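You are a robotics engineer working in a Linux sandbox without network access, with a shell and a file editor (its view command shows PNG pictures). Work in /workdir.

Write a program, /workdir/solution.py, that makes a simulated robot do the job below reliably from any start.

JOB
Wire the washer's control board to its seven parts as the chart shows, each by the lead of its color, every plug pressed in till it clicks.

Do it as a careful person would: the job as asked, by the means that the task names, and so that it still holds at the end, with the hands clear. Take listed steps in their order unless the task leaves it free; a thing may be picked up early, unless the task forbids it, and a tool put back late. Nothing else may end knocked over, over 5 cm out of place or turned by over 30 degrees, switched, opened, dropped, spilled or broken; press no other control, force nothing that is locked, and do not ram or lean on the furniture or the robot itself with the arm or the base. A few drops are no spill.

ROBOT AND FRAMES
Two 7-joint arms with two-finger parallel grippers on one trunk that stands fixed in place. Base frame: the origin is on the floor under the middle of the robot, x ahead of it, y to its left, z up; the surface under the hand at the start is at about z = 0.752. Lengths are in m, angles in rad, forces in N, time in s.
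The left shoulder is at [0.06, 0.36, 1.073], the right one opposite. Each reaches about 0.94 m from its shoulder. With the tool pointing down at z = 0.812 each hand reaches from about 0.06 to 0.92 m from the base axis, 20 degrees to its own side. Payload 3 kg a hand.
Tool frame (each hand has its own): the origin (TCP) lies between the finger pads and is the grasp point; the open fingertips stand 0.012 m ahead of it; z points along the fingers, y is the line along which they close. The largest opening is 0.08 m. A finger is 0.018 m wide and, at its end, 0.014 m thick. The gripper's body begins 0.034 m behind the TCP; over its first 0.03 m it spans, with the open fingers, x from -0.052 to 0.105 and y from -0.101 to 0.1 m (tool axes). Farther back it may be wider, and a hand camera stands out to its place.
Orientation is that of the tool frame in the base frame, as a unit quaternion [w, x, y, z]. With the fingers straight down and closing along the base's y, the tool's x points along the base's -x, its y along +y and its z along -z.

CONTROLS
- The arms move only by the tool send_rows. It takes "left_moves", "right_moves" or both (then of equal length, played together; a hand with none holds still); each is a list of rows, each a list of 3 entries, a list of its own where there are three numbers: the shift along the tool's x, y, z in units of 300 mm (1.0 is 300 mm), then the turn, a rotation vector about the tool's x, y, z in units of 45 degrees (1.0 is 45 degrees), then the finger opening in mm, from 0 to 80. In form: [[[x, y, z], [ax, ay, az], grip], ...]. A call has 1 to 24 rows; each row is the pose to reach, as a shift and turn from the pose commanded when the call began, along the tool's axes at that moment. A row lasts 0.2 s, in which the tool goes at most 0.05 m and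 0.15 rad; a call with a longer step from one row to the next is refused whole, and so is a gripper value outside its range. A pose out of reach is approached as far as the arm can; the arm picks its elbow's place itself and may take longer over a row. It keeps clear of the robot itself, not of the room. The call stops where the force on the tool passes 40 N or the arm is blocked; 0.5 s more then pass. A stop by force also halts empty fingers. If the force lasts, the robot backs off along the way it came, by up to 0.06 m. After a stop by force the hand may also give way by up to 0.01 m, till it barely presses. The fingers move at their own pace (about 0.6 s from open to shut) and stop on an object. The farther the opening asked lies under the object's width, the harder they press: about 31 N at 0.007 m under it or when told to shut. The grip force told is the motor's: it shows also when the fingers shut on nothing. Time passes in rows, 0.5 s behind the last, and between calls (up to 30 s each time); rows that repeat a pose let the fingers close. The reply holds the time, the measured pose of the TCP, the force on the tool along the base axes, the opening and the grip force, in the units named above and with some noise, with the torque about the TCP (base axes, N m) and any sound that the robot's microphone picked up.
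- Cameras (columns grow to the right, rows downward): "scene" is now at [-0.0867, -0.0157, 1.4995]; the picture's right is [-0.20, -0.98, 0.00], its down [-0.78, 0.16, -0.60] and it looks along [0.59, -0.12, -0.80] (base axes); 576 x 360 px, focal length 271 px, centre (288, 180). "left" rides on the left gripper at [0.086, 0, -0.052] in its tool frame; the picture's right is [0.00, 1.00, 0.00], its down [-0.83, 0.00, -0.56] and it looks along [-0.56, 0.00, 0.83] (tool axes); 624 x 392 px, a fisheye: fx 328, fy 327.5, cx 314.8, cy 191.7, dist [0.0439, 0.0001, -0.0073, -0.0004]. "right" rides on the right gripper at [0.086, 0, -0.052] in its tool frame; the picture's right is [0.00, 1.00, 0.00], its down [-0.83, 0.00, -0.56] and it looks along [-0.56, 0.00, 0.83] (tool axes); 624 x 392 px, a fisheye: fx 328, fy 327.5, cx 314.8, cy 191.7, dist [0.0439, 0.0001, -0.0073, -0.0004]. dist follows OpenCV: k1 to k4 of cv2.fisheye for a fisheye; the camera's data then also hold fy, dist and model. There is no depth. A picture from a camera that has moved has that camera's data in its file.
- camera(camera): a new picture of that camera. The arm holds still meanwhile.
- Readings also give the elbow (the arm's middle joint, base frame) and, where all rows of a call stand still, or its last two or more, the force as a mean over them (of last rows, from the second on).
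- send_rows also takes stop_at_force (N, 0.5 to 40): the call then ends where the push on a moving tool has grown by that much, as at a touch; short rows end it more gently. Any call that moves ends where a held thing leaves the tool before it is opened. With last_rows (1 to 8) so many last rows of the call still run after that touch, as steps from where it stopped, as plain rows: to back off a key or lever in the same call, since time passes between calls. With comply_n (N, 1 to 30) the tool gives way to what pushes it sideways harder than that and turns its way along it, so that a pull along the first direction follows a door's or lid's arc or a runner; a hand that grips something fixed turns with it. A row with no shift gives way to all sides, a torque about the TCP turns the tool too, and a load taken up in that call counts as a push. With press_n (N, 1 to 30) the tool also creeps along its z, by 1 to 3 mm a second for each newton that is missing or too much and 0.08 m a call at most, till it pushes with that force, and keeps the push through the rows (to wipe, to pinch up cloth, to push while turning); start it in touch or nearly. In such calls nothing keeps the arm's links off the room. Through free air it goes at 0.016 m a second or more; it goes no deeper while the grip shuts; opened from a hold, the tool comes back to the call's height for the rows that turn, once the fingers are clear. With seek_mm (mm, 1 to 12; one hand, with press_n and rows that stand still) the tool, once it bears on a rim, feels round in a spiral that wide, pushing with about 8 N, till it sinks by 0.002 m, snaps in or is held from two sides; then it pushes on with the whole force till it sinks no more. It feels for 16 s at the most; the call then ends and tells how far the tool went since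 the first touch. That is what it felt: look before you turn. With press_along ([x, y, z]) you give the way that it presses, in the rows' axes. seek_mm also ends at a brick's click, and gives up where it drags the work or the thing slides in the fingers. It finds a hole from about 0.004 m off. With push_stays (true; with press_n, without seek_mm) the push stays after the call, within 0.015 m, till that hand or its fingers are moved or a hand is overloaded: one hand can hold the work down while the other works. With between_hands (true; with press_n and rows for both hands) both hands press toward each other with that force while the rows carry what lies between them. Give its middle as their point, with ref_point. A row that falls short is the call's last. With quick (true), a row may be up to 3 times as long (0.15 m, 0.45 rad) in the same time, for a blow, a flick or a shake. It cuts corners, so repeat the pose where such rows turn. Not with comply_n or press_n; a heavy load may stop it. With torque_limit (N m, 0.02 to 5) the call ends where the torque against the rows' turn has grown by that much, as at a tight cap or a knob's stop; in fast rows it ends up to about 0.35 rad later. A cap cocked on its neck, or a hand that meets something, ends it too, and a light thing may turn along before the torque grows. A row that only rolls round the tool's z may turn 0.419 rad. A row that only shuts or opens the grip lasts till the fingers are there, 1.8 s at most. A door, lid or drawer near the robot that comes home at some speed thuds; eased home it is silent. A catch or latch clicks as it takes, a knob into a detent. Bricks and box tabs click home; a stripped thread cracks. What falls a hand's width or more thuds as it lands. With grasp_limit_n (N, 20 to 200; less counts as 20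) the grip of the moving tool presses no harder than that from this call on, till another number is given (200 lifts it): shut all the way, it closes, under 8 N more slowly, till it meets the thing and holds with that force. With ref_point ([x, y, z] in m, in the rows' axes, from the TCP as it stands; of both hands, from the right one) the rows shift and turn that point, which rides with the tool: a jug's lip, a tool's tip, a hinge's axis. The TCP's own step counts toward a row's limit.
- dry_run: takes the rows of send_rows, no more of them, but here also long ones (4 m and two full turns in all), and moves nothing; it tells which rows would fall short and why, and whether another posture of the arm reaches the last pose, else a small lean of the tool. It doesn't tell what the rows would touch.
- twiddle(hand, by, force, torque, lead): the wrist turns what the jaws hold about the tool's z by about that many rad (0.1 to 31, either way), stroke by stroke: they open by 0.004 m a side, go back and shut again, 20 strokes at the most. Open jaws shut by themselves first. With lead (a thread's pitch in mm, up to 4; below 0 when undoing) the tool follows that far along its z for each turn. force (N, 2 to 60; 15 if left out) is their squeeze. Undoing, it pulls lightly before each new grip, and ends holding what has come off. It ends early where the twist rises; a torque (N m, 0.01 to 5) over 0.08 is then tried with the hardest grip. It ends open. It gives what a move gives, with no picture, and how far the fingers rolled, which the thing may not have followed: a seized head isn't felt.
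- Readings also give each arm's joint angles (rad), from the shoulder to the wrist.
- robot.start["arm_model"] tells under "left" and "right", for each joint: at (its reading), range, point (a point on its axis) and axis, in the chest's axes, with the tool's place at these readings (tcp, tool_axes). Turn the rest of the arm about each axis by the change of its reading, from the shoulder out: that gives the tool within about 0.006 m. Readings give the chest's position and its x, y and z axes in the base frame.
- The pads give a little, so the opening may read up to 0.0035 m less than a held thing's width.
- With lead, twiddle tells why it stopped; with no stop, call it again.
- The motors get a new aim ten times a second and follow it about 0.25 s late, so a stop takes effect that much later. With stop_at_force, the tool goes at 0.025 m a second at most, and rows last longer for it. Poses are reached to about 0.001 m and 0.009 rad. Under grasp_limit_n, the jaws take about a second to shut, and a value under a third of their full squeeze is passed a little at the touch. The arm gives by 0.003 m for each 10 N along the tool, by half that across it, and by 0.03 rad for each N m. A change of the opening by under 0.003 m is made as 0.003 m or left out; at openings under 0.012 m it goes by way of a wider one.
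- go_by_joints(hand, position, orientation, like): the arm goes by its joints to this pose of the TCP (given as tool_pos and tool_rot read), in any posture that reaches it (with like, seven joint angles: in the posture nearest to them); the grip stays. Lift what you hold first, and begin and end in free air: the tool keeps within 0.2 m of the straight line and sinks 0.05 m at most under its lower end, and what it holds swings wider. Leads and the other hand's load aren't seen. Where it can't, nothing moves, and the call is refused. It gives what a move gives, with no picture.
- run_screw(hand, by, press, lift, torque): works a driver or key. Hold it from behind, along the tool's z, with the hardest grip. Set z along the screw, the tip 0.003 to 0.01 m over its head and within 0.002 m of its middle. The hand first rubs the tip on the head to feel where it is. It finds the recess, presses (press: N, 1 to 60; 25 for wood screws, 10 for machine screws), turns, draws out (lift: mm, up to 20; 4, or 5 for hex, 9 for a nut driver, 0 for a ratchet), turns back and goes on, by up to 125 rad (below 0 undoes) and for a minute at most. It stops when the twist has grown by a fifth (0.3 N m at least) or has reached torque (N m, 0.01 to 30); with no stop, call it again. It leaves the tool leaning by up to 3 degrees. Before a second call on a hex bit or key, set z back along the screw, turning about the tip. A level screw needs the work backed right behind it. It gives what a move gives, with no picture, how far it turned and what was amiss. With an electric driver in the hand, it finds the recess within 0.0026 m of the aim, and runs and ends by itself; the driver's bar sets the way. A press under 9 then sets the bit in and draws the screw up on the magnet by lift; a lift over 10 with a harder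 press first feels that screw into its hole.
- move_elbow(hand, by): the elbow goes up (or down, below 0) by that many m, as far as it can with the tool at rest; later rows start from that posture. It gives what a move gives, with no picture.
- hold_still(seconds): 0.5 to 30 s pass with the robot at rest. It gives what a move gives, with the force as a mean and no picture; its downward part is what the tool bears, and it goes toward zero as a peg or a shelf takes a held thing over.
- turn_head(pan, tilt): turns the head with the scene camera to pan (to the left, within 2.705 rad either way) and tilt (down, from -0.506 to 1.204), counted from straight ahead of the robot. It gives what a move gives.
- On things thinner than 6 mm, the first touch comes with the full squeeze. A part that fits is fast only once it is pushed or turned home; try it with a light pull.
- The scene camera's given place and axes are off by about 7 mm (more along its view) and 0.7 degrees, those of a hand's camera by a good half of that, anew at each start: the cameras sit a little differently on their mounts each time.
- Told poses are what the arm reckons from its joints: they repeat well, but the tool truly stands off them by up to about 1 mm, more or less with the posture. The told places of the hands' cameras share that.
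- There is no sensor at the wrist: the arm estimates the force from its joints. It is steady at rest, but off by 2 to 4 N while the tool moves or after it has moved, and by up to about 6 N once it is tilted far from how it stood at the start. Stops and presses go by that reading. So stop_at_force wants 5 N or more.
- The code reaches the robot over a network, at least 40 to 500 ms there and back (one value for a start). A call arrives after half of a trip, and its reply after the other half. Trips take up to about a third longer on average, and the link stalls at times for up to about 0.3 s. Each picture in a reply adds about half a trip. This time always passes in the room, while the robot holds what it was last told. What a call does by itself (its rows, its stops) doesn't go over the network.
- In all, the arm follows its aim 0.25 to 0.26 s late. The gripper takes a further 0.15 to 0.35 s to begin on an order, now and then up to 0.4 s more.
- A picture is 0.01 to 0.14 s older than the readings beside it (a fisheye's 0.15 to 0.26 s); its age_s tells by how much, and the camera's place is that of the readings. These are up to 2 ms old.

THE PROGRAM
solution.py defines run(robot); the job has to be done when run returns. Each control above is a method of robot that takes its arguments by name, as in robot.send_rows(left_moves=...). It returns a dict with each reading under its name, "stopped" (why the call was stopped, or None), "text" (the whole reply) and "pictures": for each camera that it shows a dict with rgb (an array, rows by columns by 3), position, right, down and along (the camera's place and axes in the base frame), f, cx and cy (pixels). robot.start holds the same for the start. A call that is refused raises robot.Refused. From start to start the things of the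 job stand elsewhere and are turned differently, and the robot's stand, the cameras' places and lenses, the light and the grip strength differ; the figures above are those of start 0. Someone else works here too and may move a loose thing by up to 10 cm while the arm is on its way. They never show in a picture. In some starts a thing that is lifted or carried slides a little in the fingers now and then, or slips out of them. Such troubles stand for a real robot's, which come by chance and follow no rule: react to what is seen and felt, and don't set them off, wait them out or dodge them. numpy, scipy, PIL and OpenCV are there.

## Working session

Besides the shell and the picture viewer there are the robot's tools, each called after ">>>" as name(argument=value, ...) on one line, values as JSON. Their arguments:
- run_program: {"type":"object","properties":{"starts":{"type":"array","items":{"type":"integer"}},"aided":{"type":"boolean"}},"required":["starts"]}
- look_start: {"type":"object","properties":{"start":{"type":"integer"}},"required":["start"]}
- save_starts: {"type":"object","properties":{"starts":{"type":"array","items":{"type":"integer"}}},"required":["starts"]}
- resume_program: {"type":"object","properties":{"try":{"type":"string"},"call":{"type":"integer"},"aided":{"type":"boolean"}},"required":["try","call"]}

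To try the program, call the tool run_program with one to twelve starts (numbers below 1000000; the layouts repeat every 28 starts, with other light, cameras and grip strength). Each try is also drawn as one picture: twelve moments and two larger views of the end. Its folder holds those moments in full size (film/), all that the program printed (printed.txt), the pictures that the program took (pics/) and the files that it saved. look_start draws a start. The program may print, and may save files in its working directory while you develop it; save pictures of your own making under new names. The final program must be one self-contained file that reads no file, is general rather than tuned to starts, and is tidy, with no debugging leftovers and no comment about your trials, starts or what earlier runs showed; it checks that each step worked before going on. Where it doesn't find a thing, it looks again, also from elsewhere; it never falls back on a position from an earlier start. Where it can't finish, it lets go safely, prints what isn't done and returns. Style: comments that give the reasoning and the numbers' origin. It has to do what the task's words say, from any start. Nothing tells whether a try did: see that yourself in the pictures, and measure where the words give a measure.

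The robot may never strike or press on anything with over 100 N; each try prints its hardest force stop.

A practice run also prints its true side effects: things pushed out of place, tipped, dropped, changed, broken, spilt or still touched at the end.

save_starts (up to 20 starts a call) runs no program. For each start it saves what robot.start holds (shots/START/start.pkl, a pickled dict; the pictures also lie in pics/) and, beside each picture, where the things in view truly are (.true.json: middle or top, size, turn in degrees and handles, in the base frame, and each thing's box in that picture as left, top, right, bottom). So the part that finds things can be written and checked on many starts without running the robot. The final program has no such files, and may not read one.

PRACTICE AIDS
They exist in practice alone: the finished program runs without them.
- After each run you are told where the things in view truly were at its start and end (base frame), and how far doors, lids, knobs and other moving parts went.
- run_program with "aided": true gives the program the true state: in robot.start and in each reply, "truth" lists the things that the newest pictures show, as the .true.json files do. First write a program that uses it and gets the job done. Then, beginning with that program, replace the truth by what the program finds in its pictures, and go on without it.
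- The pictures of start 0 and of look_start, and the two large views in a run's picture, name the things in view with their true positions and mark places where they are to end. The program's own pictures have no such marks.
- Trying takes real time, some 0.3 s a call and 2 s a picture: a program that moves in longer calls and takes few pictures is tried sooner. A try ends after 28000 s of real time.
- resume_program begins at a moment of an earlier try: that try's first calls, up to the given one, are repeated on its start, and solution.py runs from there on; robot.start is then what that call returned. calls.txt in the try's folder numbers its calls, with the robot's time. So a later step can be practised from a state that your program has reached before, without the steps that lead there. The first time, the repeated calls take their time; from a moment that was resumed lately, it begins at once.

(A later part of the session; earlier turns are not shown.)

```bash
cd /workdir && cat src/35_chart* src/40_plug* src/45_arm*
```

```text
# ---------------------------------------------------------------------------- the chart

def read_chart(picture, panel):
    """Returns {colour: (board socket, part socket)} and the chart's frame, or None.

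    The chart is a map of the panel: its green band is the board and its boxes are the parts,
    both in the panel's order. The band measures 0.382 by 0.066 m and its upper edge lies
    0.075 m over the table; the sheet leans back by 30 degrees and its lines are 0.13 m tall."""
    def on_sheet(places, left, up):
        """Points of the sheet, for each place (x, y, yaw) of the band's upper edge."""
        local = np.stack([up * np.sin(rad(30)), left, 0.075 + up * np.cos(rad(30))], -1)
        return local @ turn(places[:, 2:] * Z).transpose(0, 2, 1) + np.insert(places[:, None, :2], 2, TABLE_Z, -1)

    left, up = (g.ravel() for g in np.meshgrid(np.arange(-0.225, 0.226, 0.01), np.arange(-0.085, 0.026, 0.01)))
    sign = np.where((abs(left) < 0.191) & (up < 0) & (up > -0.066), 1.0, -1.0)
    green = cv2.blur(likeness(picture, "board"), (7, 7))
    place = search(lambda places, _: picture.at(on_sheet(places, left, up), green) @ sign,
                   [*panel.world([0.33, 0, 0])[:2], 0], [0.05, 0.07, 0.25], 25)

    maps = [likeness(picture, colour, vivid=1.4) for colour in COLOURS]     # print is paler than plastic
    rows = []
    for pitch, heights in ((0.05, (0.008, 0.012, 0.016)), (0.056, (0.11, 0.115, 0.12, 0.125))):
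        slot, up, across = np.meshgrid(pitch * (3 - np.arange(7)), heights, np.linspace(-0.018, 0.018, 37), indexing="ij")
        windows = on_sheet(place[None], (slot + across).ravel(), up.ravel()).reshape(slot.shape + (3,))
        score = np.array([picture.at(windows, m).max(2).mean(1) for m in maps])
        _, slots = linear_sum_assignment(-score)
        # Six clear lines settle the seventh, which a bright picture may bleach.
        if np.sort(score[np.arange(7), slots])[1] < 0.4:
            return None
        rows.append(slots)
    wiring = {colour: (int(rows[0][k]), 7 + int(rows[1][k])) for k, colour in enumerate(COLOURS)}
    return wiring, Panel(*place[:2], TABLE_Z, place[2])


# ---------------------------------------------------------------------------- plugs

class Pose:
    """A place and axes in space; or many of them, stacked along the first index."""

    def __init__(self, place, axes):
        self.place, self.axes = np.asarray(place, float), np.asarray(axes, float)

    def __matmul__(self, inner):
        return Pose(self.place + (self.axes @ inner.place[..., None])[..., 0], self.axes @ inner.axes)

    def inverse(self):
        return Pose(-self.place @ self.axes, self.axes.T)

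    def point(self, local):
        return self.place + np.asarray(local, float) @ self.axes.T

    def shifted(self, by):
        return Pose(self.place + by, self.axes)

    def first(self):
        return Pose(self.place[0], self.axes[0])


def plug_edges():
    """Points along the coloured edges of a plug, as arrays: the point, the normals of the two
    faces that meet there, the radius of the rounding and the length that the point stands for."""
    rows, rounding = [], 0.0008
    half, middle = np.array([BODY, BODY, BODY_LENGTH]) / 2 - rounding, -Z * BODY_LENGTH / 2
    for a, b, along in ((X, Y, Z), (Y, Z, X), (Z, X, Y)):
        for n, m in ((a, b), (a, -b), (-a, b), (-a, -b)):
            rows += [(middle + (n + m + along * t) * half, n, m, rounding, along @ half / 2) for t in (-0.8, -0.3, 0.3, 0.8)]
    for n, m in ((X, Y), (X, -Y), (-X, Y), (-X, -Y)):       # the boot, and the cable's straight start
        rows += [(-Z * (BODY_LENGTH + back), n, m, radius, 0.004)
                 for back, radius in ((0.002, 0.003), (0.006, 0.0025), (0.011, 0.0017))]
    return [np.array(column) for column in zip(*rows)]


EDGES = plug_edges()


def outline_score(views, plugs, width):
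    """For each of many plug poses: how well its outline has the colour inside and not outside,
    from 0 to 1. views are pairs of a picture and its likeness; width is the tolerance in m."""
    points, n, m, radius, length = EDGES
    total = 0.0
    for picture, like in views:
        sight = ((picture.place - plugs.place)[:, None] @ plugs.axes) - points
        k, e = np.nonzero(((sight * n).sum(-1) > 0) != ((sight * m).sum(-1) > 0))      # on the outline
        distance = np.linalg.norm(sight[k, e], axis=-1)
        out = np.cross(np.cross(n, m)[e], sight[k, e]) / distance[:, None]
        weight = np.linalg.norm(out, axis=-1) * length[e]
        out = unit(out * np.sign((out * (n + m)[e]).sum(-1, keepdims=True)))
        # Under 1.5 pixels the lens's blur decides, not the tolerance.
        step = np.maximum(width, 1.5 * distance / picture.focal[0])
        offsets = radius[e, None] + np.array([-1, -0.4, 0.4, 1]) * step[:, None]
        offsets = np.where(radius[e, None] > 0.001, np.maximum(offsets, 0), offsets)   # stay within the thin boot
        local = points[e, None] + offsets[..., None] * out[:, None]
        contrast = picture.at(plugs.place[k, None] + local @ plugs.axes[k].transpose(0, 2, 1), like) @ [0.5, 0.5, -0.5, -0.5]
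        total = total + np.bincount(k, weight * contrast) / np.bincount(k, weight)
    return total / len(views)


def fit_plug(views, poses, start, spread, trust=0.0):
    """The best of the poses(parameters) near start, as (pose, score, parameters). With trust,
    parameters one spread from the start have to score that much better."""
    def score(values, done):
        penalty = trust * np.square((values - start) / spread).sum(-1)
        return outline_score(views, poses(values), 0.005 * 0.16 ** done) - penalty

    best = search(score, start, spread, 14, 150)[None]
    return poses(best).first(), outline_score(views, poses(best), 0.003)[0], best[0]


def lying(values):
    """Plugs flat on the table, by the body's middle (x, y) and the nose's heading."""
    axes = turn(values[:, 2:3] * Z) @ np.stack([Z, -Y, X], 1)
    return Pose(np.insert(values[:, :2], 2, TABLE_Z + BODY / 2, 1) + axes[..., 2] * BODY_LENGTH / 2, axes)


def loose(values):
    """Plugs in any pose, by the body's middle, the roll and the lean (about x and y) from nose down."""
    axes = turn(np.insert(values[:, 4:], 2, 0, 1)) @ turn(values[:, 3:4] * Z) @ attitude(0, 0)
    return Pose(values[:, :3] + axes[..., 2] * BODY_LENGTH / 2, axes)


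def gripped(values):
    """Plugs between the pads, in the tool frame: x and z of the front face, and the slant."""
    return Pose(np.insert(values[:, :2], 1, 0, 1), turn(values[:, 2:] * Y))


LOOSE_SPREAD = np.array([0.003, 0.003, 0.003, 0.3, 0.15, 0.15])


def loose_plug(views, places):
    """The plug whose body shows in all views near one of these places, as fit_plug gives it."""
    def blobs(picture, like):
        size = int(0.014 * picture.focal[0] / np.linalg.norm(places.mean(0) - picture.place))
        return picture.at(places, cv2.blur(like, (size, size)) - 0.7 * cv2.blur(like, (3 * size, 3 * size)))

    middle = places[np.min([blobs(*view) for view in views], 0).argmax()]
    # A body's outline is much alike from several sides, so the fit starts from all round.
    leans = [(0, 0)] + [(lean * np.cos(a), lean * np.sin(a)) for lean in (0.75, 1.45) for a in rad(np.arange(0, 360, 45))]
    fits = [fit_plug(views, loose, np.r_[middle, roll, lean], LOOSE_SPREAD) for lean in leans for roll in rad([0, 45])]
    return max(fits, key=lambda fit: fit[1])


def lying_plugs(picture, colour, xs, ys):
    """The plugs of this colour that lie within the grid xs, ys (1 mm apart), best first."""
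    like, grid = likeness(picture, colour), level_grid(xs, ys, TABLE_Z + 0.01)
    seen = picture.at(grid, like) * picture.shows(grid)
    # A body fills a 13 mm square, which no cable does, and leaves most of a 41 mm square free.
    blobs = cv2.blur(seen, (13, 13)) - np.maximum(cv2.blur(seen, (41, 41)) - 0.3, 0) * 2
    found = []
    for _ in range(6):
        i, j = np.unravel_index(blobs.argmax(), blobs.shape)
        if blobs[i, j] < 0.55:
            break
        near = np.s_[max(i - 14, 0):i + 15, max(j - 14, 0):j + 15]
        x, y, _ = np.average(grid[near].reshape(-1, 3), 0, np.maximum(blobs[near] - 0.5, 0).ravel())
        blobs[near] = 0
        headings = np.array([[x, y, a] for a in rad(np.arange(0, 360, 10))])
        start = headings[outline_score([(picture, like)], lying(headings), 0.004).argmax()]
        fits = [fit_plug([(picture, like)], lying, start + [0, 0, flip], [0.002, 0.002, 0.15]) for flip in (0, np.pi)]
        _, score, values = max(fits, key=lambda fit: fit[1])
        if score > 0.45 and all(np.linalg.norm(values[:2] - other[:2]) > 0.012 for _, other in found):
            found.append((score, values))
    return [values for _, values in sorted(found, key=lambda plug: -plug[0])]


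def tangles(picture, colour, ends, others):
    """How badly lifting each of a lead's lying plugs would drag the other leads along.

    0: nothing lies on this lead. 1: from this end, the cable passes over another before it dives
    under one, so lifting undoes half of their clasp. 2: it dives first, and would wind the other
    round itself. A cable that dives shows as two pieces in the picture."""
    step, corner = 0.0005, np.mean([end[:2] for end in ends], 0) - 0.2
    grid = level_grid(corner[0] + step * np.arange(800), corner[1] + step * np.arange(800), TABLE_Z + 0.003)

    def pieces(of):
        mask = (picture.at(grid, cable_likeness(picture, of)) > 0.4) & picture.shows(grid)
        _, labels, stats, _ = cv2.connectedComponentsWithStats(np.uint8(mask))
        return labels * (stats[labels, cv2.CC_STAT_AREA] > 200)     # under 14 mm of cable is noise

    labels = pieces(colour)
    own = [labels[i - 8:i + 8, j - 8:j + 8].max()
           for i, j in (np.clip((end[:2] - corner) / step, 8, 792).astype(int) for end in ends)]
    if len(own) == 2 and own[0] == own[1] > 0:
        return [0, 0]
    theirs = [pieces(other) for other in others]
    beside = [cv2.dilate(np.uint8(labels == piece), np.ones((7, 7))) > 0 for piece in own]
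    return [1 if any(len(set(other[near]) - {0}) > 1 for other in theirs) else 2 for near in beside]


def strands(picture, colour):
    """An image that is 1 on cables of this colour, but not within a finger's breadth of their plugs.
    Seen from 0.3 m, a pixel is a millimetre: a cable is 4 wide and a plug 16."""
    like = cable_likeness(picture, colour)
    plugs = cv2.erode(likeness(picture, colour), np.ones((9, 9)))
    return cv2.morphologyEx(like, cv2.MORPH_TOPHAT, np.ones((9, 9))) * (cv2.dilate(plugs, np.ones((41, 41))) < 0.5)


def cable_points(pictures, bare, panel, colour):
    """Points in space at which all the pictures show a cable of this colour. The panel has lettering
    and parts in the leads' colours; its bare pictures from the same places rule them out."""
    thin = [strands(picture, colour) for picture in pictures]
    pixels = np.argwhere(thin[0] > 0.5)[:, ::-1]
    points = np.concatenate([pictures[0].at_height(pixels, z) for z in panel.origin[2] + np.arange(0, 0.11, 0.0015)])
    if len(points) == 0:
        return points
    seen = np.min([p.at(points, t) * p.shows(points) for p, t in zip(pictures, thin)], 0) > 0.5
    fixed = np.max([p.at(points, cv2.dilate(cable_likeness(p, colour), np.ones((5, 5)))) for p in bare], 0) > 0.25
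    u, v, _ = panel.local(points).T
    return points[seen & (~fixed | (abs(v) > 0.24) | (u < -0.065))]


# ---------------------------------------------------------------------------- the arms

# Points on the outside of a hand, tool frame: its body, the box on its back, the camera, the
# fingertips and the wrist.
HAND_POINTS = np.array([[x, y, z] for x in (-0.03, 0.03) for y in (-0.1, -0.05, 0, 0.05, 0.1) for z in (-0.034, -0.1)]
                       + [[-0.055, 0, -0.06], [0.105, -0.02, -0.034], [0.105, 0.02, -0.034], [0.105, 0, -0.075]]
                       + [[0, -0.03, 0.012], [0, 0.03, 0.012]]
                       + [[x, y, z] for x in (-0.055, 0.055) for y in (-0.055, 0.055) for z in (-0.15, -0.25)])
# The same as boxes from corner to corner: the body, the camera with the box, and the fingers.
HAND_BOXES = np.array([[[-0.033, -0.102, -0.25], [0.033, 0.102, -0.034]], [[-0.053, -0.025, -0.25], [0.105, 0.025, -0.034]],
                       [[-0.01, -0.028, -0.034], [0.01, 0.028, 0.012]]])
# The room, measured from the panel's origin. A wall stands 0.76 m to the left and other work as far
# to the right. The wall's window has a sill at the shoulder's height, whose nearest corner is SILL.
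ROOM, SILL = 0.725, np.array([-0.41, 0.635])


class Arm:
    """An arm's kinematics. Rows turn the joints by the least that does it and let the elbow drift,
    blind to the room; so each move is foreseen, and the elbow is swung first where that helps.
    Postures are rows of seven joint angles."""

    def __init__(self, start, hand):
        model, chest = start["arm_model"][hand], Pose(start["chest position"], np.transpose(start["chest axes"]))
        self.at, (self.low, self.high) = np.array(model["at"]), np.transpose(model["range"])
        self.low[3] = 0.5           # the elbow is straight at 0.47
        self.points, self.axes = chest.point(model["point"]), unit(np.array(model["axis"]) @ chest.axes.T)
        self.tool = chest @ Pose(model["tcp"], np.transpose(model["tool_axes"]))
        self.side = SIDE[hand]
        # How far the arm may go to its side, and the sill's corner. Till the panel is found, the
        # room is taken to be the narrowest in which the robot can stand.
        self.limit, self.sill = 0.58, np.array([0.0, 0.48])

    def within_reach(self, pose):
        """The pose, drawn in at its height as far as needed. By the model, the wrist (0.21 m behind
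        the TCP) gets 0.76 m from the shoulder in every attitude, and needs 0.17 m to its side."""
        wrist = pose.point([0, 0, -0.21])
        out = wrist - self.side * max(self.side * wrist[1] + 0.17 - self.limit, 0) * Y - self.points[0]
        out[:2] *= min(np.sqrt(0.76 ** 2 - out[2] ** 2) / np.linalg.norm(out[:2]), 1)
        return pose.shifted(self.points[0] + out - wrist)

    def links(self, postures):
        """The tool's poses, and the joints' points and axes."""
        turns = turn(((postures - self.at)[..., None] * self.axes).reshape(-1, 3)).reshape(-1, 7, 3, 3)
        moved, points, axes = Pose(np.zeros(3), np.eye(3)), [], []
        for k in range(7):
            moved = moved @ Pose(self.points[k] - turns[:, k] @ self.points[k], turns[:, k])
            points.append(moved.place + moved.axes @ self.points[k])
            axes.append(moved.axes @ self.axes[k])
        return moved @ self.tool, np.stack(points, 1), np.stack(axes, 1)

    def toward(self, postures, goal, wish=0.0):
        """The postures that reach goal and differ least from postures + wish, and their strain:
        0 at ease, 1 more where the goal is missed, and 1 for each mm that the arm is too far out."""
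        for _ in range(3):
            tool, points, axes = self.links(postures)
            # A turn counts like a shift at 0.3 m from its axis.
            miss = np.c_[goal.place - tool.place, 0.3 * turn_vector(goal.axes @ tool.axes.transpose(0, 2, 1))]
            effect = np.concatenate([np.cross(axes, tool.place[:, None] - points), 0.3 * axes], -1)
            wish = wish + np.zeros_like(postures)
            rest = miss[..., None] - effect.transpose(0, 2, 1) @ wish[..., None]
            step = wish + (effect @ np.linalg.solve(effect.transpose(0, 2, 1) @ effect + 1e-4 * np.eye(6), rest))[..., 0]
            postures, wish = np.clip(postures + np.clip(step, -0.4, 0.4), self.low, self.high), 0.0
        # The housings of elbow and wrist are drums, 0.13 m thick, that reach 0.13 m along their axes.
        drums = self.side * points[:, [3, 5], 1] + 0.065 * abs(axes[:, [3, 5], 1]) + 0.065
        out = np.maximum(drums.max(1), (self.side * goal.point(HAND_POINTS)[:, 1]).max()) - self.limit
        # The shoulder's housing ends in a ball of 0.065 m radius, which keeps 0.01 m from the sill.
        ball = (points[:, 1] + 0.075 * axes[:, 1])[:, :2]
        out = np.maximum(out, 0.075 - np.linalg.norm(np.maximum((ball - self.sill) * [1, -1], 0), axis=1))
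        spare = np.minimum(postures - self.low, self.high - postures).min(1)
        return postures, (ramp(np.linalg.norm(miss, axis=1), 0.001, 0.005) + 1000 * np.maximum(out, 0)
                          + 0.4 * ramp(out, -0.04, 0) + 0.3 * ramp(spare, 0.3, 0) + 2 * ramp(points[:, 3, 2], 1.1, 0.95))

    def plan(self, posture, poses):
        """For a move through poses: (the postures of the swing before it, the last posture, the strain)."""
        tool, points, axes = self.links(posture[None])
        effect = np.c_[np.cross(axes[0], tool.place - points[0]), axes[0]]
        swing, wish = [np.array([posture, posture])], np.linalg.svd(effect.T)[2][6] * [[1], [-1]]
        for _ in range(12):
            swing.append(self.toward(swing[-1], tool.first(), 0.15 * wish)[0])
            wish = unit(swing[-1] - swing[-2])
        swing = np.array(swing)
        postures, at_start = self.toward(swing.reshape(-1, 7), tool.first())
        # Only what is worse than the present posture counts: the arm may always get out of a strait.
        strain = np.maximum.accumulate(at_start.reshape(-1, 2)).ravel()
        for pose in poses:
            postures, there = self.toward(postures, pose)
            strain = np.maximum(strain, there)
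        # Shoulder or wrist flip over, into a narrow range, where joints 1 and 3, or 5, pass a right angle.
        flipping = 0.1 * (postures[:, [0, 2]] ** 2).sum(1) + ramp(abs(postures[:, 4]), 1.6, 2.8) + 0.5 * ramp(postures[:, 5], 0.4, -0.4)
        steps = np.arange(len(postures)) // 2
        best = np.argmin(strain + there + flipping + 0.1 * (steps > 0) + 0.01 * steps)
        return swing[1:steps[best] + 1, best % 2], postures[best], strain[best] - (at_start[0] if at_start[0] > 0.7 else 0)
```

```bash
cd /workdir && cat src/50_rig* src/60_job*
```

```text
# ---------------------------------------------------------------------------- the robot

CAMERA_PLACE, CAMERA_AXIS = np.array([0.086, 0, -0.052]), np.array([-0.56, 0, 0.83])     # tool frame
POSTURE = [0.0, -0.5, 0.0, 2.5, 0.0, 1.15, 0.0]      # joint angles of a parked arm, the elbow up


class Trouble(Exception):
    """A step did not work out. The caller looks at what the hands hold and goes on from there."""


def between(hand, start, end, step):
    """The pose at each share of the way from start to end, and how many rows of that step it takes.
    Lean and roll go evenly, the roll counted from the middle of the last joint's range, so that the
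    hand turns the way round that it can."""
    middle, ends = attitude(-SIDE[hand] * 45, 0), []
    for pose in (start, end):
        along = middle.T @ pose.axes[:, 2]
        lean = unit(np.cross(Z, along)) * np.arccos(np.clip(along[2], -1, 1))
        ends.append(np.r_[pose.place, lean, turn_vector(turn(-lean) @ middle.T @ pose.axes)[2]])

    def at(share):
        v = ends[0] + share * (ends[1] - ends[0])
        return Pose(v[:3], middle @ turn(v[3:6]) @ turn(v[6] * Z))

    far, swing = 8 * np.max([apart(at(k / 8), at((k + 1) / 8)) for k in range(8)], 0)
    return at, int(max(far / step, swing / 0.14)) + 1       # a row may turn by 0.15 rad


def apart(a, b):
    return np.linalg.norm(a.place - b.place), np.linalg.norm(turn_vector(a.axes @ b.axes.T))


def row_to(start, pose, grip):
    step = start.inverse() @ pose
    return [(step.place / 0.3).tolist(), (turn_vector(step.axes) / rad(45)).tolist(), float(grip)]


class Rig:
    """The robot, with its newest readings and its cameras' corrections."""

    def __init__(self, robot):
        self.robot, self.reading = robot, robot.start
        self.grip = {hand: min(80.0, 1000 * self.width(hand)) for hand in HANDS}
        self.arms = {hand: Arm(robot.start, hand) for hand in HANDS}
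        self.mount = {hand: np.zeros(6) for hand in HANDS}
        self.white = {hand: np.ones(3) for hand in HANDS}
        self.popped = False         # a plug was heard to leave its socket
        self.bumps = 0              # how often an arm has touched the room

    def call(self, control, **arguments):
        try:
            self.reading = getattr(self.robot, control)(**arguments)
        except self.robot.Refused as refusal:
            raise Trouble(f"{control} was refused: {refusal}")
        self.popped |= self.heard("pop")
        self.bumps += "leant on" in self.reading["text"]
        return self.reading

    def heard(self, sound):
        return sound in str(self.reading.get("heard"))

    def pose(self, hand):
        turned = Rotation.from_quat(np.roll(self.reading[hand + "_tool_rot"], -1))
        return Pose(self.reading[hand + "_tool_pos"], turned.as_matrix())

    def width(self, hand):
        return self.reading[hand + "_grip_width"]

    def look(self, hand):
        picture = Picture(self.robot.camera(camera=hand)["pictures"][hand], self.mount[hand], self.white[hand])
        if self.width(hand) > 0.03:
            picture.hide_pads(self.pose(hand), self.width(hand))
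        return picture

    def foresee(self, hand, path):
        """Arm.plan for each leg of a path."""
        posture = np.array(self.reading[hand + "_joint angles"])
        for leg in zip([self.pose(hand)] + path, path):
            at, count = between(hand, *leg, 0.04)
            swing, posture, strain = self.arms[hand].plan(posture, [at((k + 1) / count) for k in range(count)])
            yield swing, strain

    def reaches(self, hand, path):
        return all(strain < 1 for _, strain in self.foresee(hand, path))

    def set_posture(self, hand, pose, like):
        with suppress(Trouble):         # refused, nothing moves; the move that follows is checked anyway
            self.call("go_by_joints", hand=hand, position=pose.place.tolist(), like=list(like),
                      orientation=np.roll(Rotation.from_matrix(pose.axes).as_quat(), 1).tolist())

    def play(self, goals, step=0.045, **options):
        """Moves the hands together to their goals, by step a row; returns why it stopped, or None."""
        ways = {hand: between(hand, self.pose(hand), goal, step) for hand, goal in goals.items()}
        for hand, goal in goals.items():
            far, turning = apart(self.pose(hand), goal)
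            if far > 0.035 or turning > 0.2:
                (swing, strain), = self.foresee(hand, [goal])
                if strain > 5:
                    return f"the {hand} arm has no room for this move"
                for posture in swing[::-2][::-1]:       # in steps of 0.3 rad, the tool stays within 3 mm
                    self.set_posture(hand, ways[hand][0](0), posture)
        count = max(count for _, count in ways.values())
        shares = np.r_[np.arange(1, count + 1) / count, 1]      # the last pose twice, to settle before a picture
        # 20 rows turn by less than half a turn, so each call's rotation vectors are unambiguous.
        for first in range(0, len(shares), 20):
            rows = {hand: [at(share) for share in shares[first:first + 20]] for hand, (at, _) in ways.items()}
            moves = {hand + "_moves": [row_to(self.pose(hand), pose, self.grip[hand]) for pose in rows[hand]] for hand in rows}
            if self.call("send_rows", **moves, **options)["stopped"]:
                return self.reading["stopped"]
            for hand in rows:
                far, turning = apart(self.pose(hand), rows[hand][-1])
                if far > 0.003 + step / 3 or turning > 0.1:     # a call may end a third of a row behind
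                    return f"the {hand} hand fell short by {far:.3f} m and {turning:.2f} rad"
        return None

    def move(self, step=0.045, **paths):
        """Moves the hands through their lists of poses, of which only the last must be in reach."""
        for goals in zip(*paths.values()):
            stopped = self.play(dict(zip(paths, goals)), step)
            if self.reading["stopped"]:
                break
        if stopped:
            raise Trouble(stopped)

    def feel(self, hand, goal, force, enough=0.002):
        """Goes to goal or till the hand meets that force, and returns the way that is left.
        The force's estimate may stop it in free air, so it goes on as long as that gains way."""
        # A stop takes 0.25 s: downward, at 10 mm/s, the hand goes 2.5 mm on, which adds about 10 N.
        step, left = 0.002 if goal.place[2] < self.pose(hand).place[2] else 0.005, np.inf
        while True:
            stopped = self.play({hand: goal}, step, stop_at_force=force)
            before, left = left, apart(self.pose(hand), goal)[0]
            if not stopped or left < enough or left > before - 0.003:
                return left

    def set_grip(self, hand, opening):
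        self.grip[hand] = opening
        self.call("send_rows", **{hand + "_moves": [[[0, 0, 0], [0, 0, 0], opening]] * 2})

    def viewpoint(self, hand, target, distance, yaw, pitch):
        axes = attitude(yaw, pitch)
        return self.arms[hand].within_reach(Pose(target - axes @ (CAMERA_PLACE + distance * CAMERA_AXIS), axes))

    def view(self, hand, target, distance, yaw, pitch):
        """Points the hand's camera at target from that distance, and takes a picture. If the arm
        falls short, the view serves all the same, since the picture tells its camera's place."""
        self.play({hand: self.viewpoint(hand, target, distance, yaw, pitch)})
        return self.look(hand)

    def park(self, *hands):
        """Up and out to the hand's own side, where it is in nobody's way."""
        for hand in hands:
            now = self.pose(hand)
            home = Pose([0.42, SIDE[hand] * min(0.46, self.arms[hand].limit - 0.2), 1.12], attitude(0, 0))
            if now.place[2] < 1.02:
                self.play({hand: self.arms[hand].within_reach(Pose(np.r_[now.place[:2], 1.04], now.axes))})
            if self.play({hand: home}) or np.abs(self.reading[hand + "_joint angles"])[[0, 2, 4]].max() > 1.6:
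                self.set_posture(hand, home, POSTURE)


# ---------------------------------------------------------------------------- the job

# The survey's views: the spot looked at (panel frame, y to the hand's own side), distance, yaw and
# pitch. Views that differ in all of these tell a camera's error from the panel's place.
VIEWS = ((0.06, 0.14, 0.34, 0, -20), (0.07, 0.11, 0.31, -70, -10), (0.07, 0.11, 0.31, 70, -10),
         (0.04, 0.05, 0.26, 80, -45), (0.06, -0.08, 0.3, 0, -20), (0.06, 0.05, 0.26, -70, -15),
         (0.02, 0.0, 0.18, 0, 0), (0.14, 0.1, 0.2, 0, 0))


def in_hand(slant, under=0.0):
    """The parameters of gripped() for a plug at that slant, its axis that far under the TCP. With
    the front face 16 mm beyond the TCP, the fingertips stay 4 mm off the socket."""
    x, _, z = turn(rad(slant) * Y) @ [-under, 0, 0.016]
    return np.array([x, z, rad(slant)])


def hand_for(plug, held):
    """The tool's pose in which a plug that is held like this has that pose."""
    return plug @ gripped(held[None]).first().inverse()


def spun(pose, vector):
    """The pose, turned in its place about its own axes."""
    return Pose(pose.place, pose.axes @ turn(vector))


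class Job:
    def __init__(self, robot):
        self.rig = Rig(robot)
        self.panel = self.chart = self.wiring = None
        self.bare = {}              # per hand, its pictures of the panel without leads
        self.seated = set()         # the sockets whose plugs have clicked
        self.doubtful = set()       # those of them that may have come loose again
        self.held = {}              # per hand, oldest grip first: as for gripped(), or None if just anyhow
        self.straight = set()       # the hands whose plugs are ready to go in
        self.tries = Counter()      # how often a colour was picked, or a socket was tried
        self.random = np.random.default_rng(0)

    def shut_on_body(self, hand):
        """Shuts the fingers, and tells whether they read a body's 16 mm less the pads' give."""
        self.rig.set_grip(hand, 0)
        return 0.0135 < self.rig.width(hand) < 0.0175

    def release(self, hand, opening):
        self.rig.set_grip(hand, opening)
        self.held.pop(hand, None)
        self.straight.discard(hand)

    # ------------------------------------------------------------------------ the survey

    def rough_panel(self):
        """The head's camera is too coarse to be sure of the holes; it only tells where to look first."""
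        guess, _ = find_panel(Picture(self.rig.robot.camera(camera="scene")["pictures"]["scene"]))
        for x, y in [guess.world([0.06, 0.05, 0])[:2]] + [(x, y) for x in (0.5, 0.7) for y in (0, 0.2, -0.2)]:
            panel, holes = find_panel(self.rig.view("left", np.array([x, y, TABLE_Z + 0.045]), 0.36, 0, -20))
            if holes > 11:                  # chance patterns reach 10 holes
                return panel
        raise Trouble("the panel was not found")

    def view_panel(self, hand, views, aside=0.0):
        side, panel = SIDE[hand], self.panel
        self.rig.grip[hand] = 80
        return [self.rig.view(hand, panel.world([u, side * (v + aside), 0.045]), distance, panel.yaw + side * yaw, pitch)
                for u, v, distance, yaw, pitch in views]

    def survey(self):
        """Measures the panel and the hand cameras' mounts, and reads the chart."""
        rig = self.rig
        rig.park(*HANDS)
        for aside in (0, -0.05, 0.03):
            self.panel = self.rough_panel()
            for hand in HANDS:
                self.bare[hand] = self.view_panel(hand, VIEWS, aside)
                rig.park(hand)
            fit = calibrate(self.bare, self.panel)
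            if fit:
                break
        else:
            raise Trouble("the sockets could not be measured")
        self.panel, rig.mount = fit
        for hand, arm in rig.arms.items():
            arm.limit, arm.sill = ROOM + arm.side * self.panel.origin[1], SILL + self.panel.origin[:2]
            rig.white[hand] = white_of(self.bare[hand][4], self.panel)
            self.bare[hand] = [Picture(view.data, rig.mount[hand], rig.white[hand]) for view in self.bare[hand][:3]]
        for distance, pitch in ((0.36, 25), (0.42, 10), (0.32, 18)):
            for hand in HANDS:
                picture = rig.view(hand, self.panel.world([0.3, 0, 0.15]), distance, self.panel.yaw - SIDE[hand] * 10, pitch)
                rig.park(hand)
                found = read_chart(picture, self.panel)
                if found:
                    self.wiring, self.chart = found
                    return
        raise Trouble("the chart could not be read")

    def clears_chart(self, pose):
        """The sheet is 0.4 m wide and 0.28 m high and leans back by 30 degrees; 12 mm are kept from it."""
        x, y, height = self.chart.local(pose.point(HAND_POINTS)).T
        return not ((x > 0.58 * height - 0.055) & (x < 0.25) & (abs(y) < 0.215) & (height < 0.29)).any()

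    def has_room(self, pose, margin=0.02):
        """Whether a hand in this pose keeps off the table, the chart, the sockets and their plugs."""
        # A socket with its part is up to 32 mm wide; a seated plug's boot ends 33 mm over it.
        corners = np.array([[x, y, z] for x in (-0.016, 0.016) for y in (-0.016, 0.016) for z in (0, -0.02)])
        posts = np.concatenate([*(self.panel.sockets[:, None] + corners), self.panel.sockets[list(self.seated)] + 0.033 * Z])
        posts = pose.inverse().point(posts)[:, None]
        struck = ((posts > HAND_BOXES[:, 0] - margin) & (posts < HAND_BOXES[:, 1] + margin)).all(-1).any()
        return not struck and self.clears_chart(pose) and self.panel.local(pose.point(HAND_POINTS))[:, 2].min() > -0.004
```

```bash
cd /workdir && cat src/62_table* src/64_hands*
```

```text
    # ------------------------------------------------------------------------ off the table

    def on_bare_table(self, point):
        """The table's edge is 0.16 m before the board, the parts hide 0.04 m behind the plate, and
        the chart's stand is 0.4 m wide."""
        u, v, _ = self.panel.local(point)
        x, y, _ = self.chart.local(point)
        return u > -0.15 and not (on_plate(u, v) or on_plate(u - 0.04, v) or (-0.04 < x < 0.4 and abs(y) < 0.2))

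    def look_down(self, hand, target, distance):
        """From as steeply above as the arm reaches (0.55 m from the shoulder it must begin to lean),
        and from farther off where the chart is in the way."""
        rig = self.rig
        far = np.linalg.norm((target - rig.arms[hand].points[0])[:2])
        turned = self.panel.yaw, np.clip(-25 + 150 * (far - 0.55), -25, 15)
        at, count = between(hand, rig.pose(hand), rig.viewpoint(hand, target, distance, *turned), 0.02)
        if not all(self.clears_chart(at((k + 1) / count)) for k in range(count)):
            rig.park(hand)
            distance = 0.42
        return rig.view(hand, target, distance, *turned)

    def lying_near(self, hand, u, v):
        """The plugs of the loose leads that lie round (u, v), as (cost, colour, parameters), the
        best first. Cheap are those that drag nothing along and have room for the fingers."""
        target, span = self.panel.world([u, v, 0]), np.arange(-0.34, 0.34, 0.001)
        picture = self.look_down(hand, target, 0.42)
        found = {}
        for colour in self.loose_leads():
            ends = [values for values in lying_plugs(picture, colour, target[0] + span, target[1] + span)
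                    if self.on_bare_table(np.r_[values[:2], TABLE_Z])][:2]
            if ends:
                found[colour] = np.array(ends)
        outline = np.array([[0, y, z] for y in (-0.008, 0.008) for z in np.linspace(-BODY_LENGTH, NOSE_LENGTH, 6)])
        plate = level_grid(span[::5], span[::5], 0.0)
        taken = np.concatenate([lying(end[None]).first().point(outline) for ends in found.values() for end in ends]
                               + [self.panel.world(plate[on_plate(plate[..., 0], plate[..., 1])])])
        choices = []
        for colour, ends in found.items():
            tangled = [0] * len(ends)
            if len(found) > 1:          # a lead lies in a U whose middle is 85 mm behind its plugs
                plugs = lying(ends)
                picture = self.look_down(hand, (plugs.place - 0.085 * plugs.axes[..., 2]).mean(0), 0.24)
                tangled = tangles(picture, colour, ends, set(found) - {colour})
            for values, tangle in zip(ends, tangled):
                # The open fingers take up 27 mm to each side and, at a slant, 19 mm along the body.
                _, y, z = lying(values[None]).first().inverse().point(taken).T
                crowding = ramp(np.minimum(0.029 - abs(y), 0.021 - abs(z + 0.016))[abs(y) > 0.009].max(), 0, 0.006)
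                choices.append((tangle + 1.5 * crowding + 2 * self.tries[colour] * self.random.random(), colour, values))
        return sorted(choices, key=lambda choice: choice[0])

    def plan_grasp(self, hand, choices):
        """The best plug with a way to take it: (colour, parameters, the tool's pose in the plug's
        frame, held as for gripped()), or None. The slanted grip is the one that can be straightened;
        any other costs a change of hands. A lean about the plug's axis gains reach."""
        ways = [(0.1 * (lean != 0), lean, 45, 0) for lean in (0, 12, -12)]
        ways += [(0.7 + abs(slant - 90) / 200 + abs(lean) / 100, lean, slant, flip)
                 for lean in (0, 14, -14) for slant in (90, 65, 112) for flip in (0, np.pi)]
        plans = [(cost + way[0], colour, values, way[1:]) for cost, colour, values in choices for way in ways]
        for _, colour, values, (lean, slant, flip) in sorted(plans, key=lambda plan: plan[0]):
            held = in_hand(slant, 0.0075 + abs(lean) / 5000)        # keeps the lower fingertip off the table
            hold = spun(hand_for(Pose(np.zeros(3), turn(rad(lean) * Z)), held), flip * Z)
            grasp = lying(values[None]).first() @ hold
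            if self.has_room(grasp) and self.rig.reaches(hand, [grasp.shifted(Z * 0.15), grasp]):
                return colour, values, hold, held if slant == 45 else None
        return None

    def take(self, hand, colour, values, hold):
        """Grips a lying plug after a close look at it."""
        rig = self.rig
        grasp = lying(values[None]).first() @ hold
        rig.grip[hand] = 44
        rig.move(**{hand: [grasp.shifted(Z * 0.15), grasp.shifted(Z * 0.055)]})
        picture = rig.look(hand)
        plug, score, _ = fit_plug([(picture, likeness(picture, colour))], lying, values, np.array([0.003, 0.003, 0.1]))
        if score < 0.45:
            raise Trouble("the plug is no longer where it was")
        grasp = plug @ hold
        rig.grip[hand] = 23
        rig.move(**{hand: [grasp.shifted(Z * 0.04), grasp.shifted(Z * 0.022)]})
        if rig.feel(hand, grasp, 8) > 0.005:
            rig.set_grip(hand, 56)          # a finger that stands on a neighbour drags it aside
            raise Trouble("something lies in the fingers' way")
        if not self.shut_on_body(hand):
            rig.set_grip(hand, 40)
            raise Trouble("the fingers did not close on the plug alone")

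    def pick(self, hand, colour, values, hold, held):
        """Takes a lying plug and lifts its lead clear of the others."""
        rig = self.rig
        self.tries[colour] += 1
        self.take(hand, colour, values, hold)
        self.held[hand] = held
        # A cable that lay across this one ends up on the shoulder of the hanging plug, on the side
        # where its nose was. So the plug is lifted just off the table where the U's bend was, and
        # carried on that way, out from under it; but never toward the table's near edge.
        start = rig.pose(hand).place
        out = unit(np.array([max(-np.cos(values[2]), 0), -np.sin(values[2]), 0]))
        upright = attitude(SIDE[hand] * 60, -15)

        def over(by, height, axes=upright):
            return rig.arms[hand].within_reach(Pose(np.r_[(start + by * out)[:2], TABLE_Z + height], axes))

        rig.move(0.025, **{hand: [over(0.05, 0.14, rig.pose(hand).axes), over(0.09, 0.25), over(0.09, 0.355)]})
        rig.move(0.02, **{hand: [over(0.2, 0.36)]})
        rig.move(0.03, **{hand: [over(0.12, 0.46)]})

    def lay_down(self, hand):
        """Lays the hanging lead out on the table, from beside the panel outward, and lets it go."""
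        rig, side = self.rig, SIDE[hand]
        u = min(self.random.uniform(0, 0.15), 0.62 - self.panel.origin[0])
        axes = attitude(-side * 90, -20)
        path = [Pose(self.panel.world([u, side * v, height]), axes) for v, height in ((0.31, 0.42), (0.3, 0.3), (0.36, 0.16), (0.44, 0.05))]
        rig.move(0.025, **{hand: path})
        rig.feel(hand, path[-1].shifted(-0.025 * Z), 8)
        self.release(hand, 50)
        rig.move(**{hand: [path[-1].shifted(0.08 * Z)]})

    def grasp_cable(self, hand, cable, others):
        """A pose for gripping a cable where it runs level and alone, or None."""
        ways = []
        for point in self.random.permutation(cable)[:200]:
            near = np.linalg.norm(cable - point, axis=1)
            middle = cable[near < 0.008].mean(0)
            spreads, axes = np.linalg.eigh(np.cov(np.r_[cable[near < 0.02], [point]][:, :2].T))
            # 40 mm of a cable spread by 11 mm along it and 1 mm across; lettering is shorter and wider.
            if spreads[1] < 0.008 ** 2 or spreads[0] > 0.002 ** 2:
                continue
            # The blurred rim of a cable may pass for another colour, but with fewer points.
            if (np.linalg.norm(others - point, axis=1) < 0.008).sum() > (near < 0.008).sum():
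                continue
            gap = np.linalg.norm((others - middle)[:, :2], axis=1).min(initial=0.03)
            heading = np.degrees(np.arctan2(axes[1, 1], axes[0, 1]))
            for askew in (0, 20, -20, 40, -40):
                ways += [(-100 * gap + abs(askew) / 40 + self.random.random(), Pose(middle + 0.009 * Z, attitude(heading + askew + flip, pitch)))
                         for flip in (0, 180) for pitch in (0, -15)]
        for _, grasp in [way for way in sorted(ways, key=lambda way: way[0]) if self.has_room(way[1], 0.004)][:40]:
            if self.rig.reaches(hand, [grasp.shifted(Z * 0.15), grasp]):
                return grasp.shifted(-0.004 * Z)
        return None

    def find_cable(self, hand, colour, anywhere):
        """Looks over the panel, and with anywhere also beside it, for a place to grip this cable."""
        for aside in (0, 0.17) if anywhere else (0,):
            pictures = self.view_panel(hand, VIEWS[:3], aside)
            cables = {c: cable_points(pictures, self.bare[hand], self.panel, c) for c in COLOURS}
            cable = cables.pop(colour)
            u, v, _ = self.panel.local(cable).T
            if anywhere or on_plate(u, v).sum() > 100:      # 1 cm of cable gives some 200 points
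                usable = (u > -0.16) & (u < 0.28) & ~(on_plate(u, v) & (aside > 0))
                grasp = self.grasp_cable(hand, cable[usable], np.concatenate(list(cables.values())))
                if grasp:
                    return grasp
        return None

    def fetch(self, hand, colour, anywhere):
        """Moves a lead whose plugs cannot be taken where they lie to the bare table, by its cable.
        False if this hand finds nothing to take hold of."""
        rig, grasp = self.rig, self.find_cable(hand, colour, anywhere)
        if not grasp:
            return False
        rig.grip[hand] = 20
        rig.move(**{hand: [grasp.shifted(Z * 0.15), grasp.shifted(Z * 0.03)]})
        try:
            if rig.feel(hand, grasp, 6) > 0.01:
                raise Trouble("something lies in the fingers' way")
            rig.set_grip(hand, 0)
            if not 0.0008 < rig.width(hand) < 0.007:        # a cable reads 2 mm, and may lie double
                raise Trouble("the cable was missed")
            if rig.feel(hand, rig.arms[hand].within_reach(grasp.shifted(Z * 0.3)), 6) > 0.02:
                rig.feel(hand, grasp, 6)
                raise Trouble("the cable does not come freely")
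            self.lay_down(hand)
        finally:
            self.release(hand, 26)
        return True


    # ------------------------------------------------------------------------ between the hands

    def high_place(self, hand):
        """Where this hand's plug is worked on while the other end hangs free. Both arms reach
        every pose that is needed within these bounds."""
        x, y, _ = self.panel.origin
        return np.array([np.clip(x + 0.03, 0.48, 0.58), np.clip(y + SIDE[hand] * 0.24, -0.27, 0.27), 1.26])

    def straighten(self, hand, colour, tip):
        """Takes the plug anew from behind, while the other hand holds its nose at tip."""
        rig, vise, side = self.rig, OTHER[hand], SIDE[hand]
        # The vise's fingertips stay 4 mm off the body, twice what the pictures may be off.
        plug = Pose(tip + side * (NOSE_LENGTH + 0.002) * Y, attitude(side * 90, -90))
        level = Pose(tip, attitude(-side * 90, -90))
        upright, back = spun(level, -side * rad(90) * Z), -side * Y
        rig.grip[vise] = 34
        rig.move(0.035, **{hand: [hand_for(plug, self.held[hand])], vise: [upright.shifted(0.2 * back)]})
        try:
            rig.move(**{vise: [upright.shifted(0.045 * back)]})
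            tool, pictures = rig.pose(hand), [rig.look(camera) for camera in HANDS]
            _, _, self.held[hand] = fit_plug([(p, likeness(p, colour)) for p in pictures], lambda values: tool @ gripped(values),
                                             self.held[hand], np.array([0.004, 0.004, 0.2]), trust=0.01)
            rig.move(0.015, **{hand: [hand_for(plug, self.held[hand])], vise: [upright.shifted(0.02 * back)]})
            rig.move(0.015, **{vise: [upright]})
            rig.set_grip(vise, 0)
            if not 0.006 < rig.width(vise) < 0.0145:
                raise Trouble("the nose was missed")
            rig.set_grip(hand, 32)
            # The width tells how the nose is rolled; its wide side has to end up along the tool's x.
            jaws = upright if rig.width(vise) > 0.009 else level
            rig.move(**{hand: [hand_for(plug, in_hand(0))], vise: [jaws]})
            self.held[hand] = in_hand(0)
            if not self.shut_on_body(hand):
                raise Trouble("the plug was missed in the vise")
            self.straight.add(hand)
        finally:
            rig.set_grip(hand, 0)
            rig.set_grip(vise, 34)
            rig.move(**{vise: [rig.pose(vise).shifted(0.02 * back), upright.shifted(0.045 * back), upright.shifted(0.16 * back)]})

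    def grasp_in_air(self, hand, plug):
        """The handiest way to take a hanging plug, as (the pose before, the grasp, held)."""
        ways = []
        for slant in (52, 40):          # at more slant, the hand's camera would meet the vise
            for quarter in range(4):
                held, face = in_hand(slant, 0.003), spun(plug, quarter * rad(90) * Z)
                grasp = hand_for(face, held)
                x, _, z = grasp.axes[2]         # the way the cable rises, in the tool frame
                if (z > -0.2 or x < z) and self.has_room(grasp):       # it passes the hand's back
                    cost = apart(grasp, Pose(grasp.place, attitude(-SIDE[hand] * 70, 52)))[1] + (slant < 50) / 2
                    ways.append((cost, grasp.shifted(0.05 * face.axes[:, 0]), grasp, held))
        for _, before, grasp, held in sorted(ways, key=lambda way: way[0]):
            if self.rig.reaches(hand, [before, grasp]):
                return before, grasp, held
        raise Trouble("the hanging plug cannot be reached")

    def catch(self, hand, colour):
        """Takes the plug that hangs from the other hand. Their backs face each other, so the cable
        will run between them in a plain arch, without a twist."""
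        rig, other, side = self.rig, OTHER[hand], SIDE[hand]
        top = self.high_place(other)
        guess = top + [0, side * 0.02, -0.28]
        # A plug that was held before hangs askew from a kink; further tries turn it another way.
        facing = side * (90, 90, 20, -50, 150)[self.tries["catch", colour] % 5]
        self.tries["catch", colour] += 1
        rig.grip[hand] = 70
        # Down first, then round: the other way the cable would wind round a finger.
        closing = rig.pose(other).axes[:, 1]
        yaw = np.degrees(np.arctan2(-closing[0], closing[1]))
        wait = Pose(guess + [-0.03, side * 0.26, 0.1], attitude(-side * 50, 40))
        rig.move(0.035, **{other: [Pose(top, attitude(yaw, 0)), Pose(top, attitude(facing, 0))], hand: [wait, wait]})
        views = [(p, likeness(p, colour)) for p in [rig.view(hand, guess, 0.2, -side * yaw, 45) for yaw in (50, 90)]]
        span = np.arange(-0.09, 0.091, 0.003)
        plug, score, values = loose_plug(views, guess + np.stack(np.meshgrid(span, span, span), -1).reshape(-1, 3))
        if score < 0.5:
            raise Trouble("no plug hangs there")
        before = self.grasp_in_air(hand, plug)[0]
        rig.move(**{hand: [before.shifted(0.04 * unit(before.place - plug.place)), before]})
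        picture = rig.look(hand)
        plug, _, _ = fit_plug(views + [(picture, likeness(picture, colour))], loose, values, LOOSE_SPREAD)
        before, grasp, held = self.grasp_in_air(hand, plug)
        rig.grip[hand] = 44
        rig.move(0.02, **{hand: [before, grasp]})
        if not self.shut_on_body(hand):
            rig.set_grip(hand, 44)
            rig.move(**{hand: [before]})
            raise Trouble("the hanging plug was missed")
        self.held[hand] = held

    def let_hang(self, hand):
        """Lowers this hand's plug till it nearly hangs from the other hand, and lets it go."""
        rig, other, side = self.rig, OTHER[hand], SIDE[hand]
        top, mine, theirs = self.high_place(other), attitude(-side * 90, 0), attitude(side * 90, 25)
        x, y, _ = (rig.pose(hand).place + rig.pose(other).place) / 2
        rig.move(0.03, **{hand: [Pose([x, y + side * 0.09, 1.1], mine)], other: [Pose([x, y - side * 0.09, 1.1], theirs)]})
        # A cable that is looped round a finger comes taut early; the plug is then let go there.
        rig.play({hand: Pose(top + [0, side * 0.14, -0.2], mine), other: Pose(top, theirs)}, 0.01, stop_at_force=10)
        self.release(hand, 50)
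        rig.move(**{hand: [rig.pose(hand).shifted([0, side * 0.14, 0.04])]})
```

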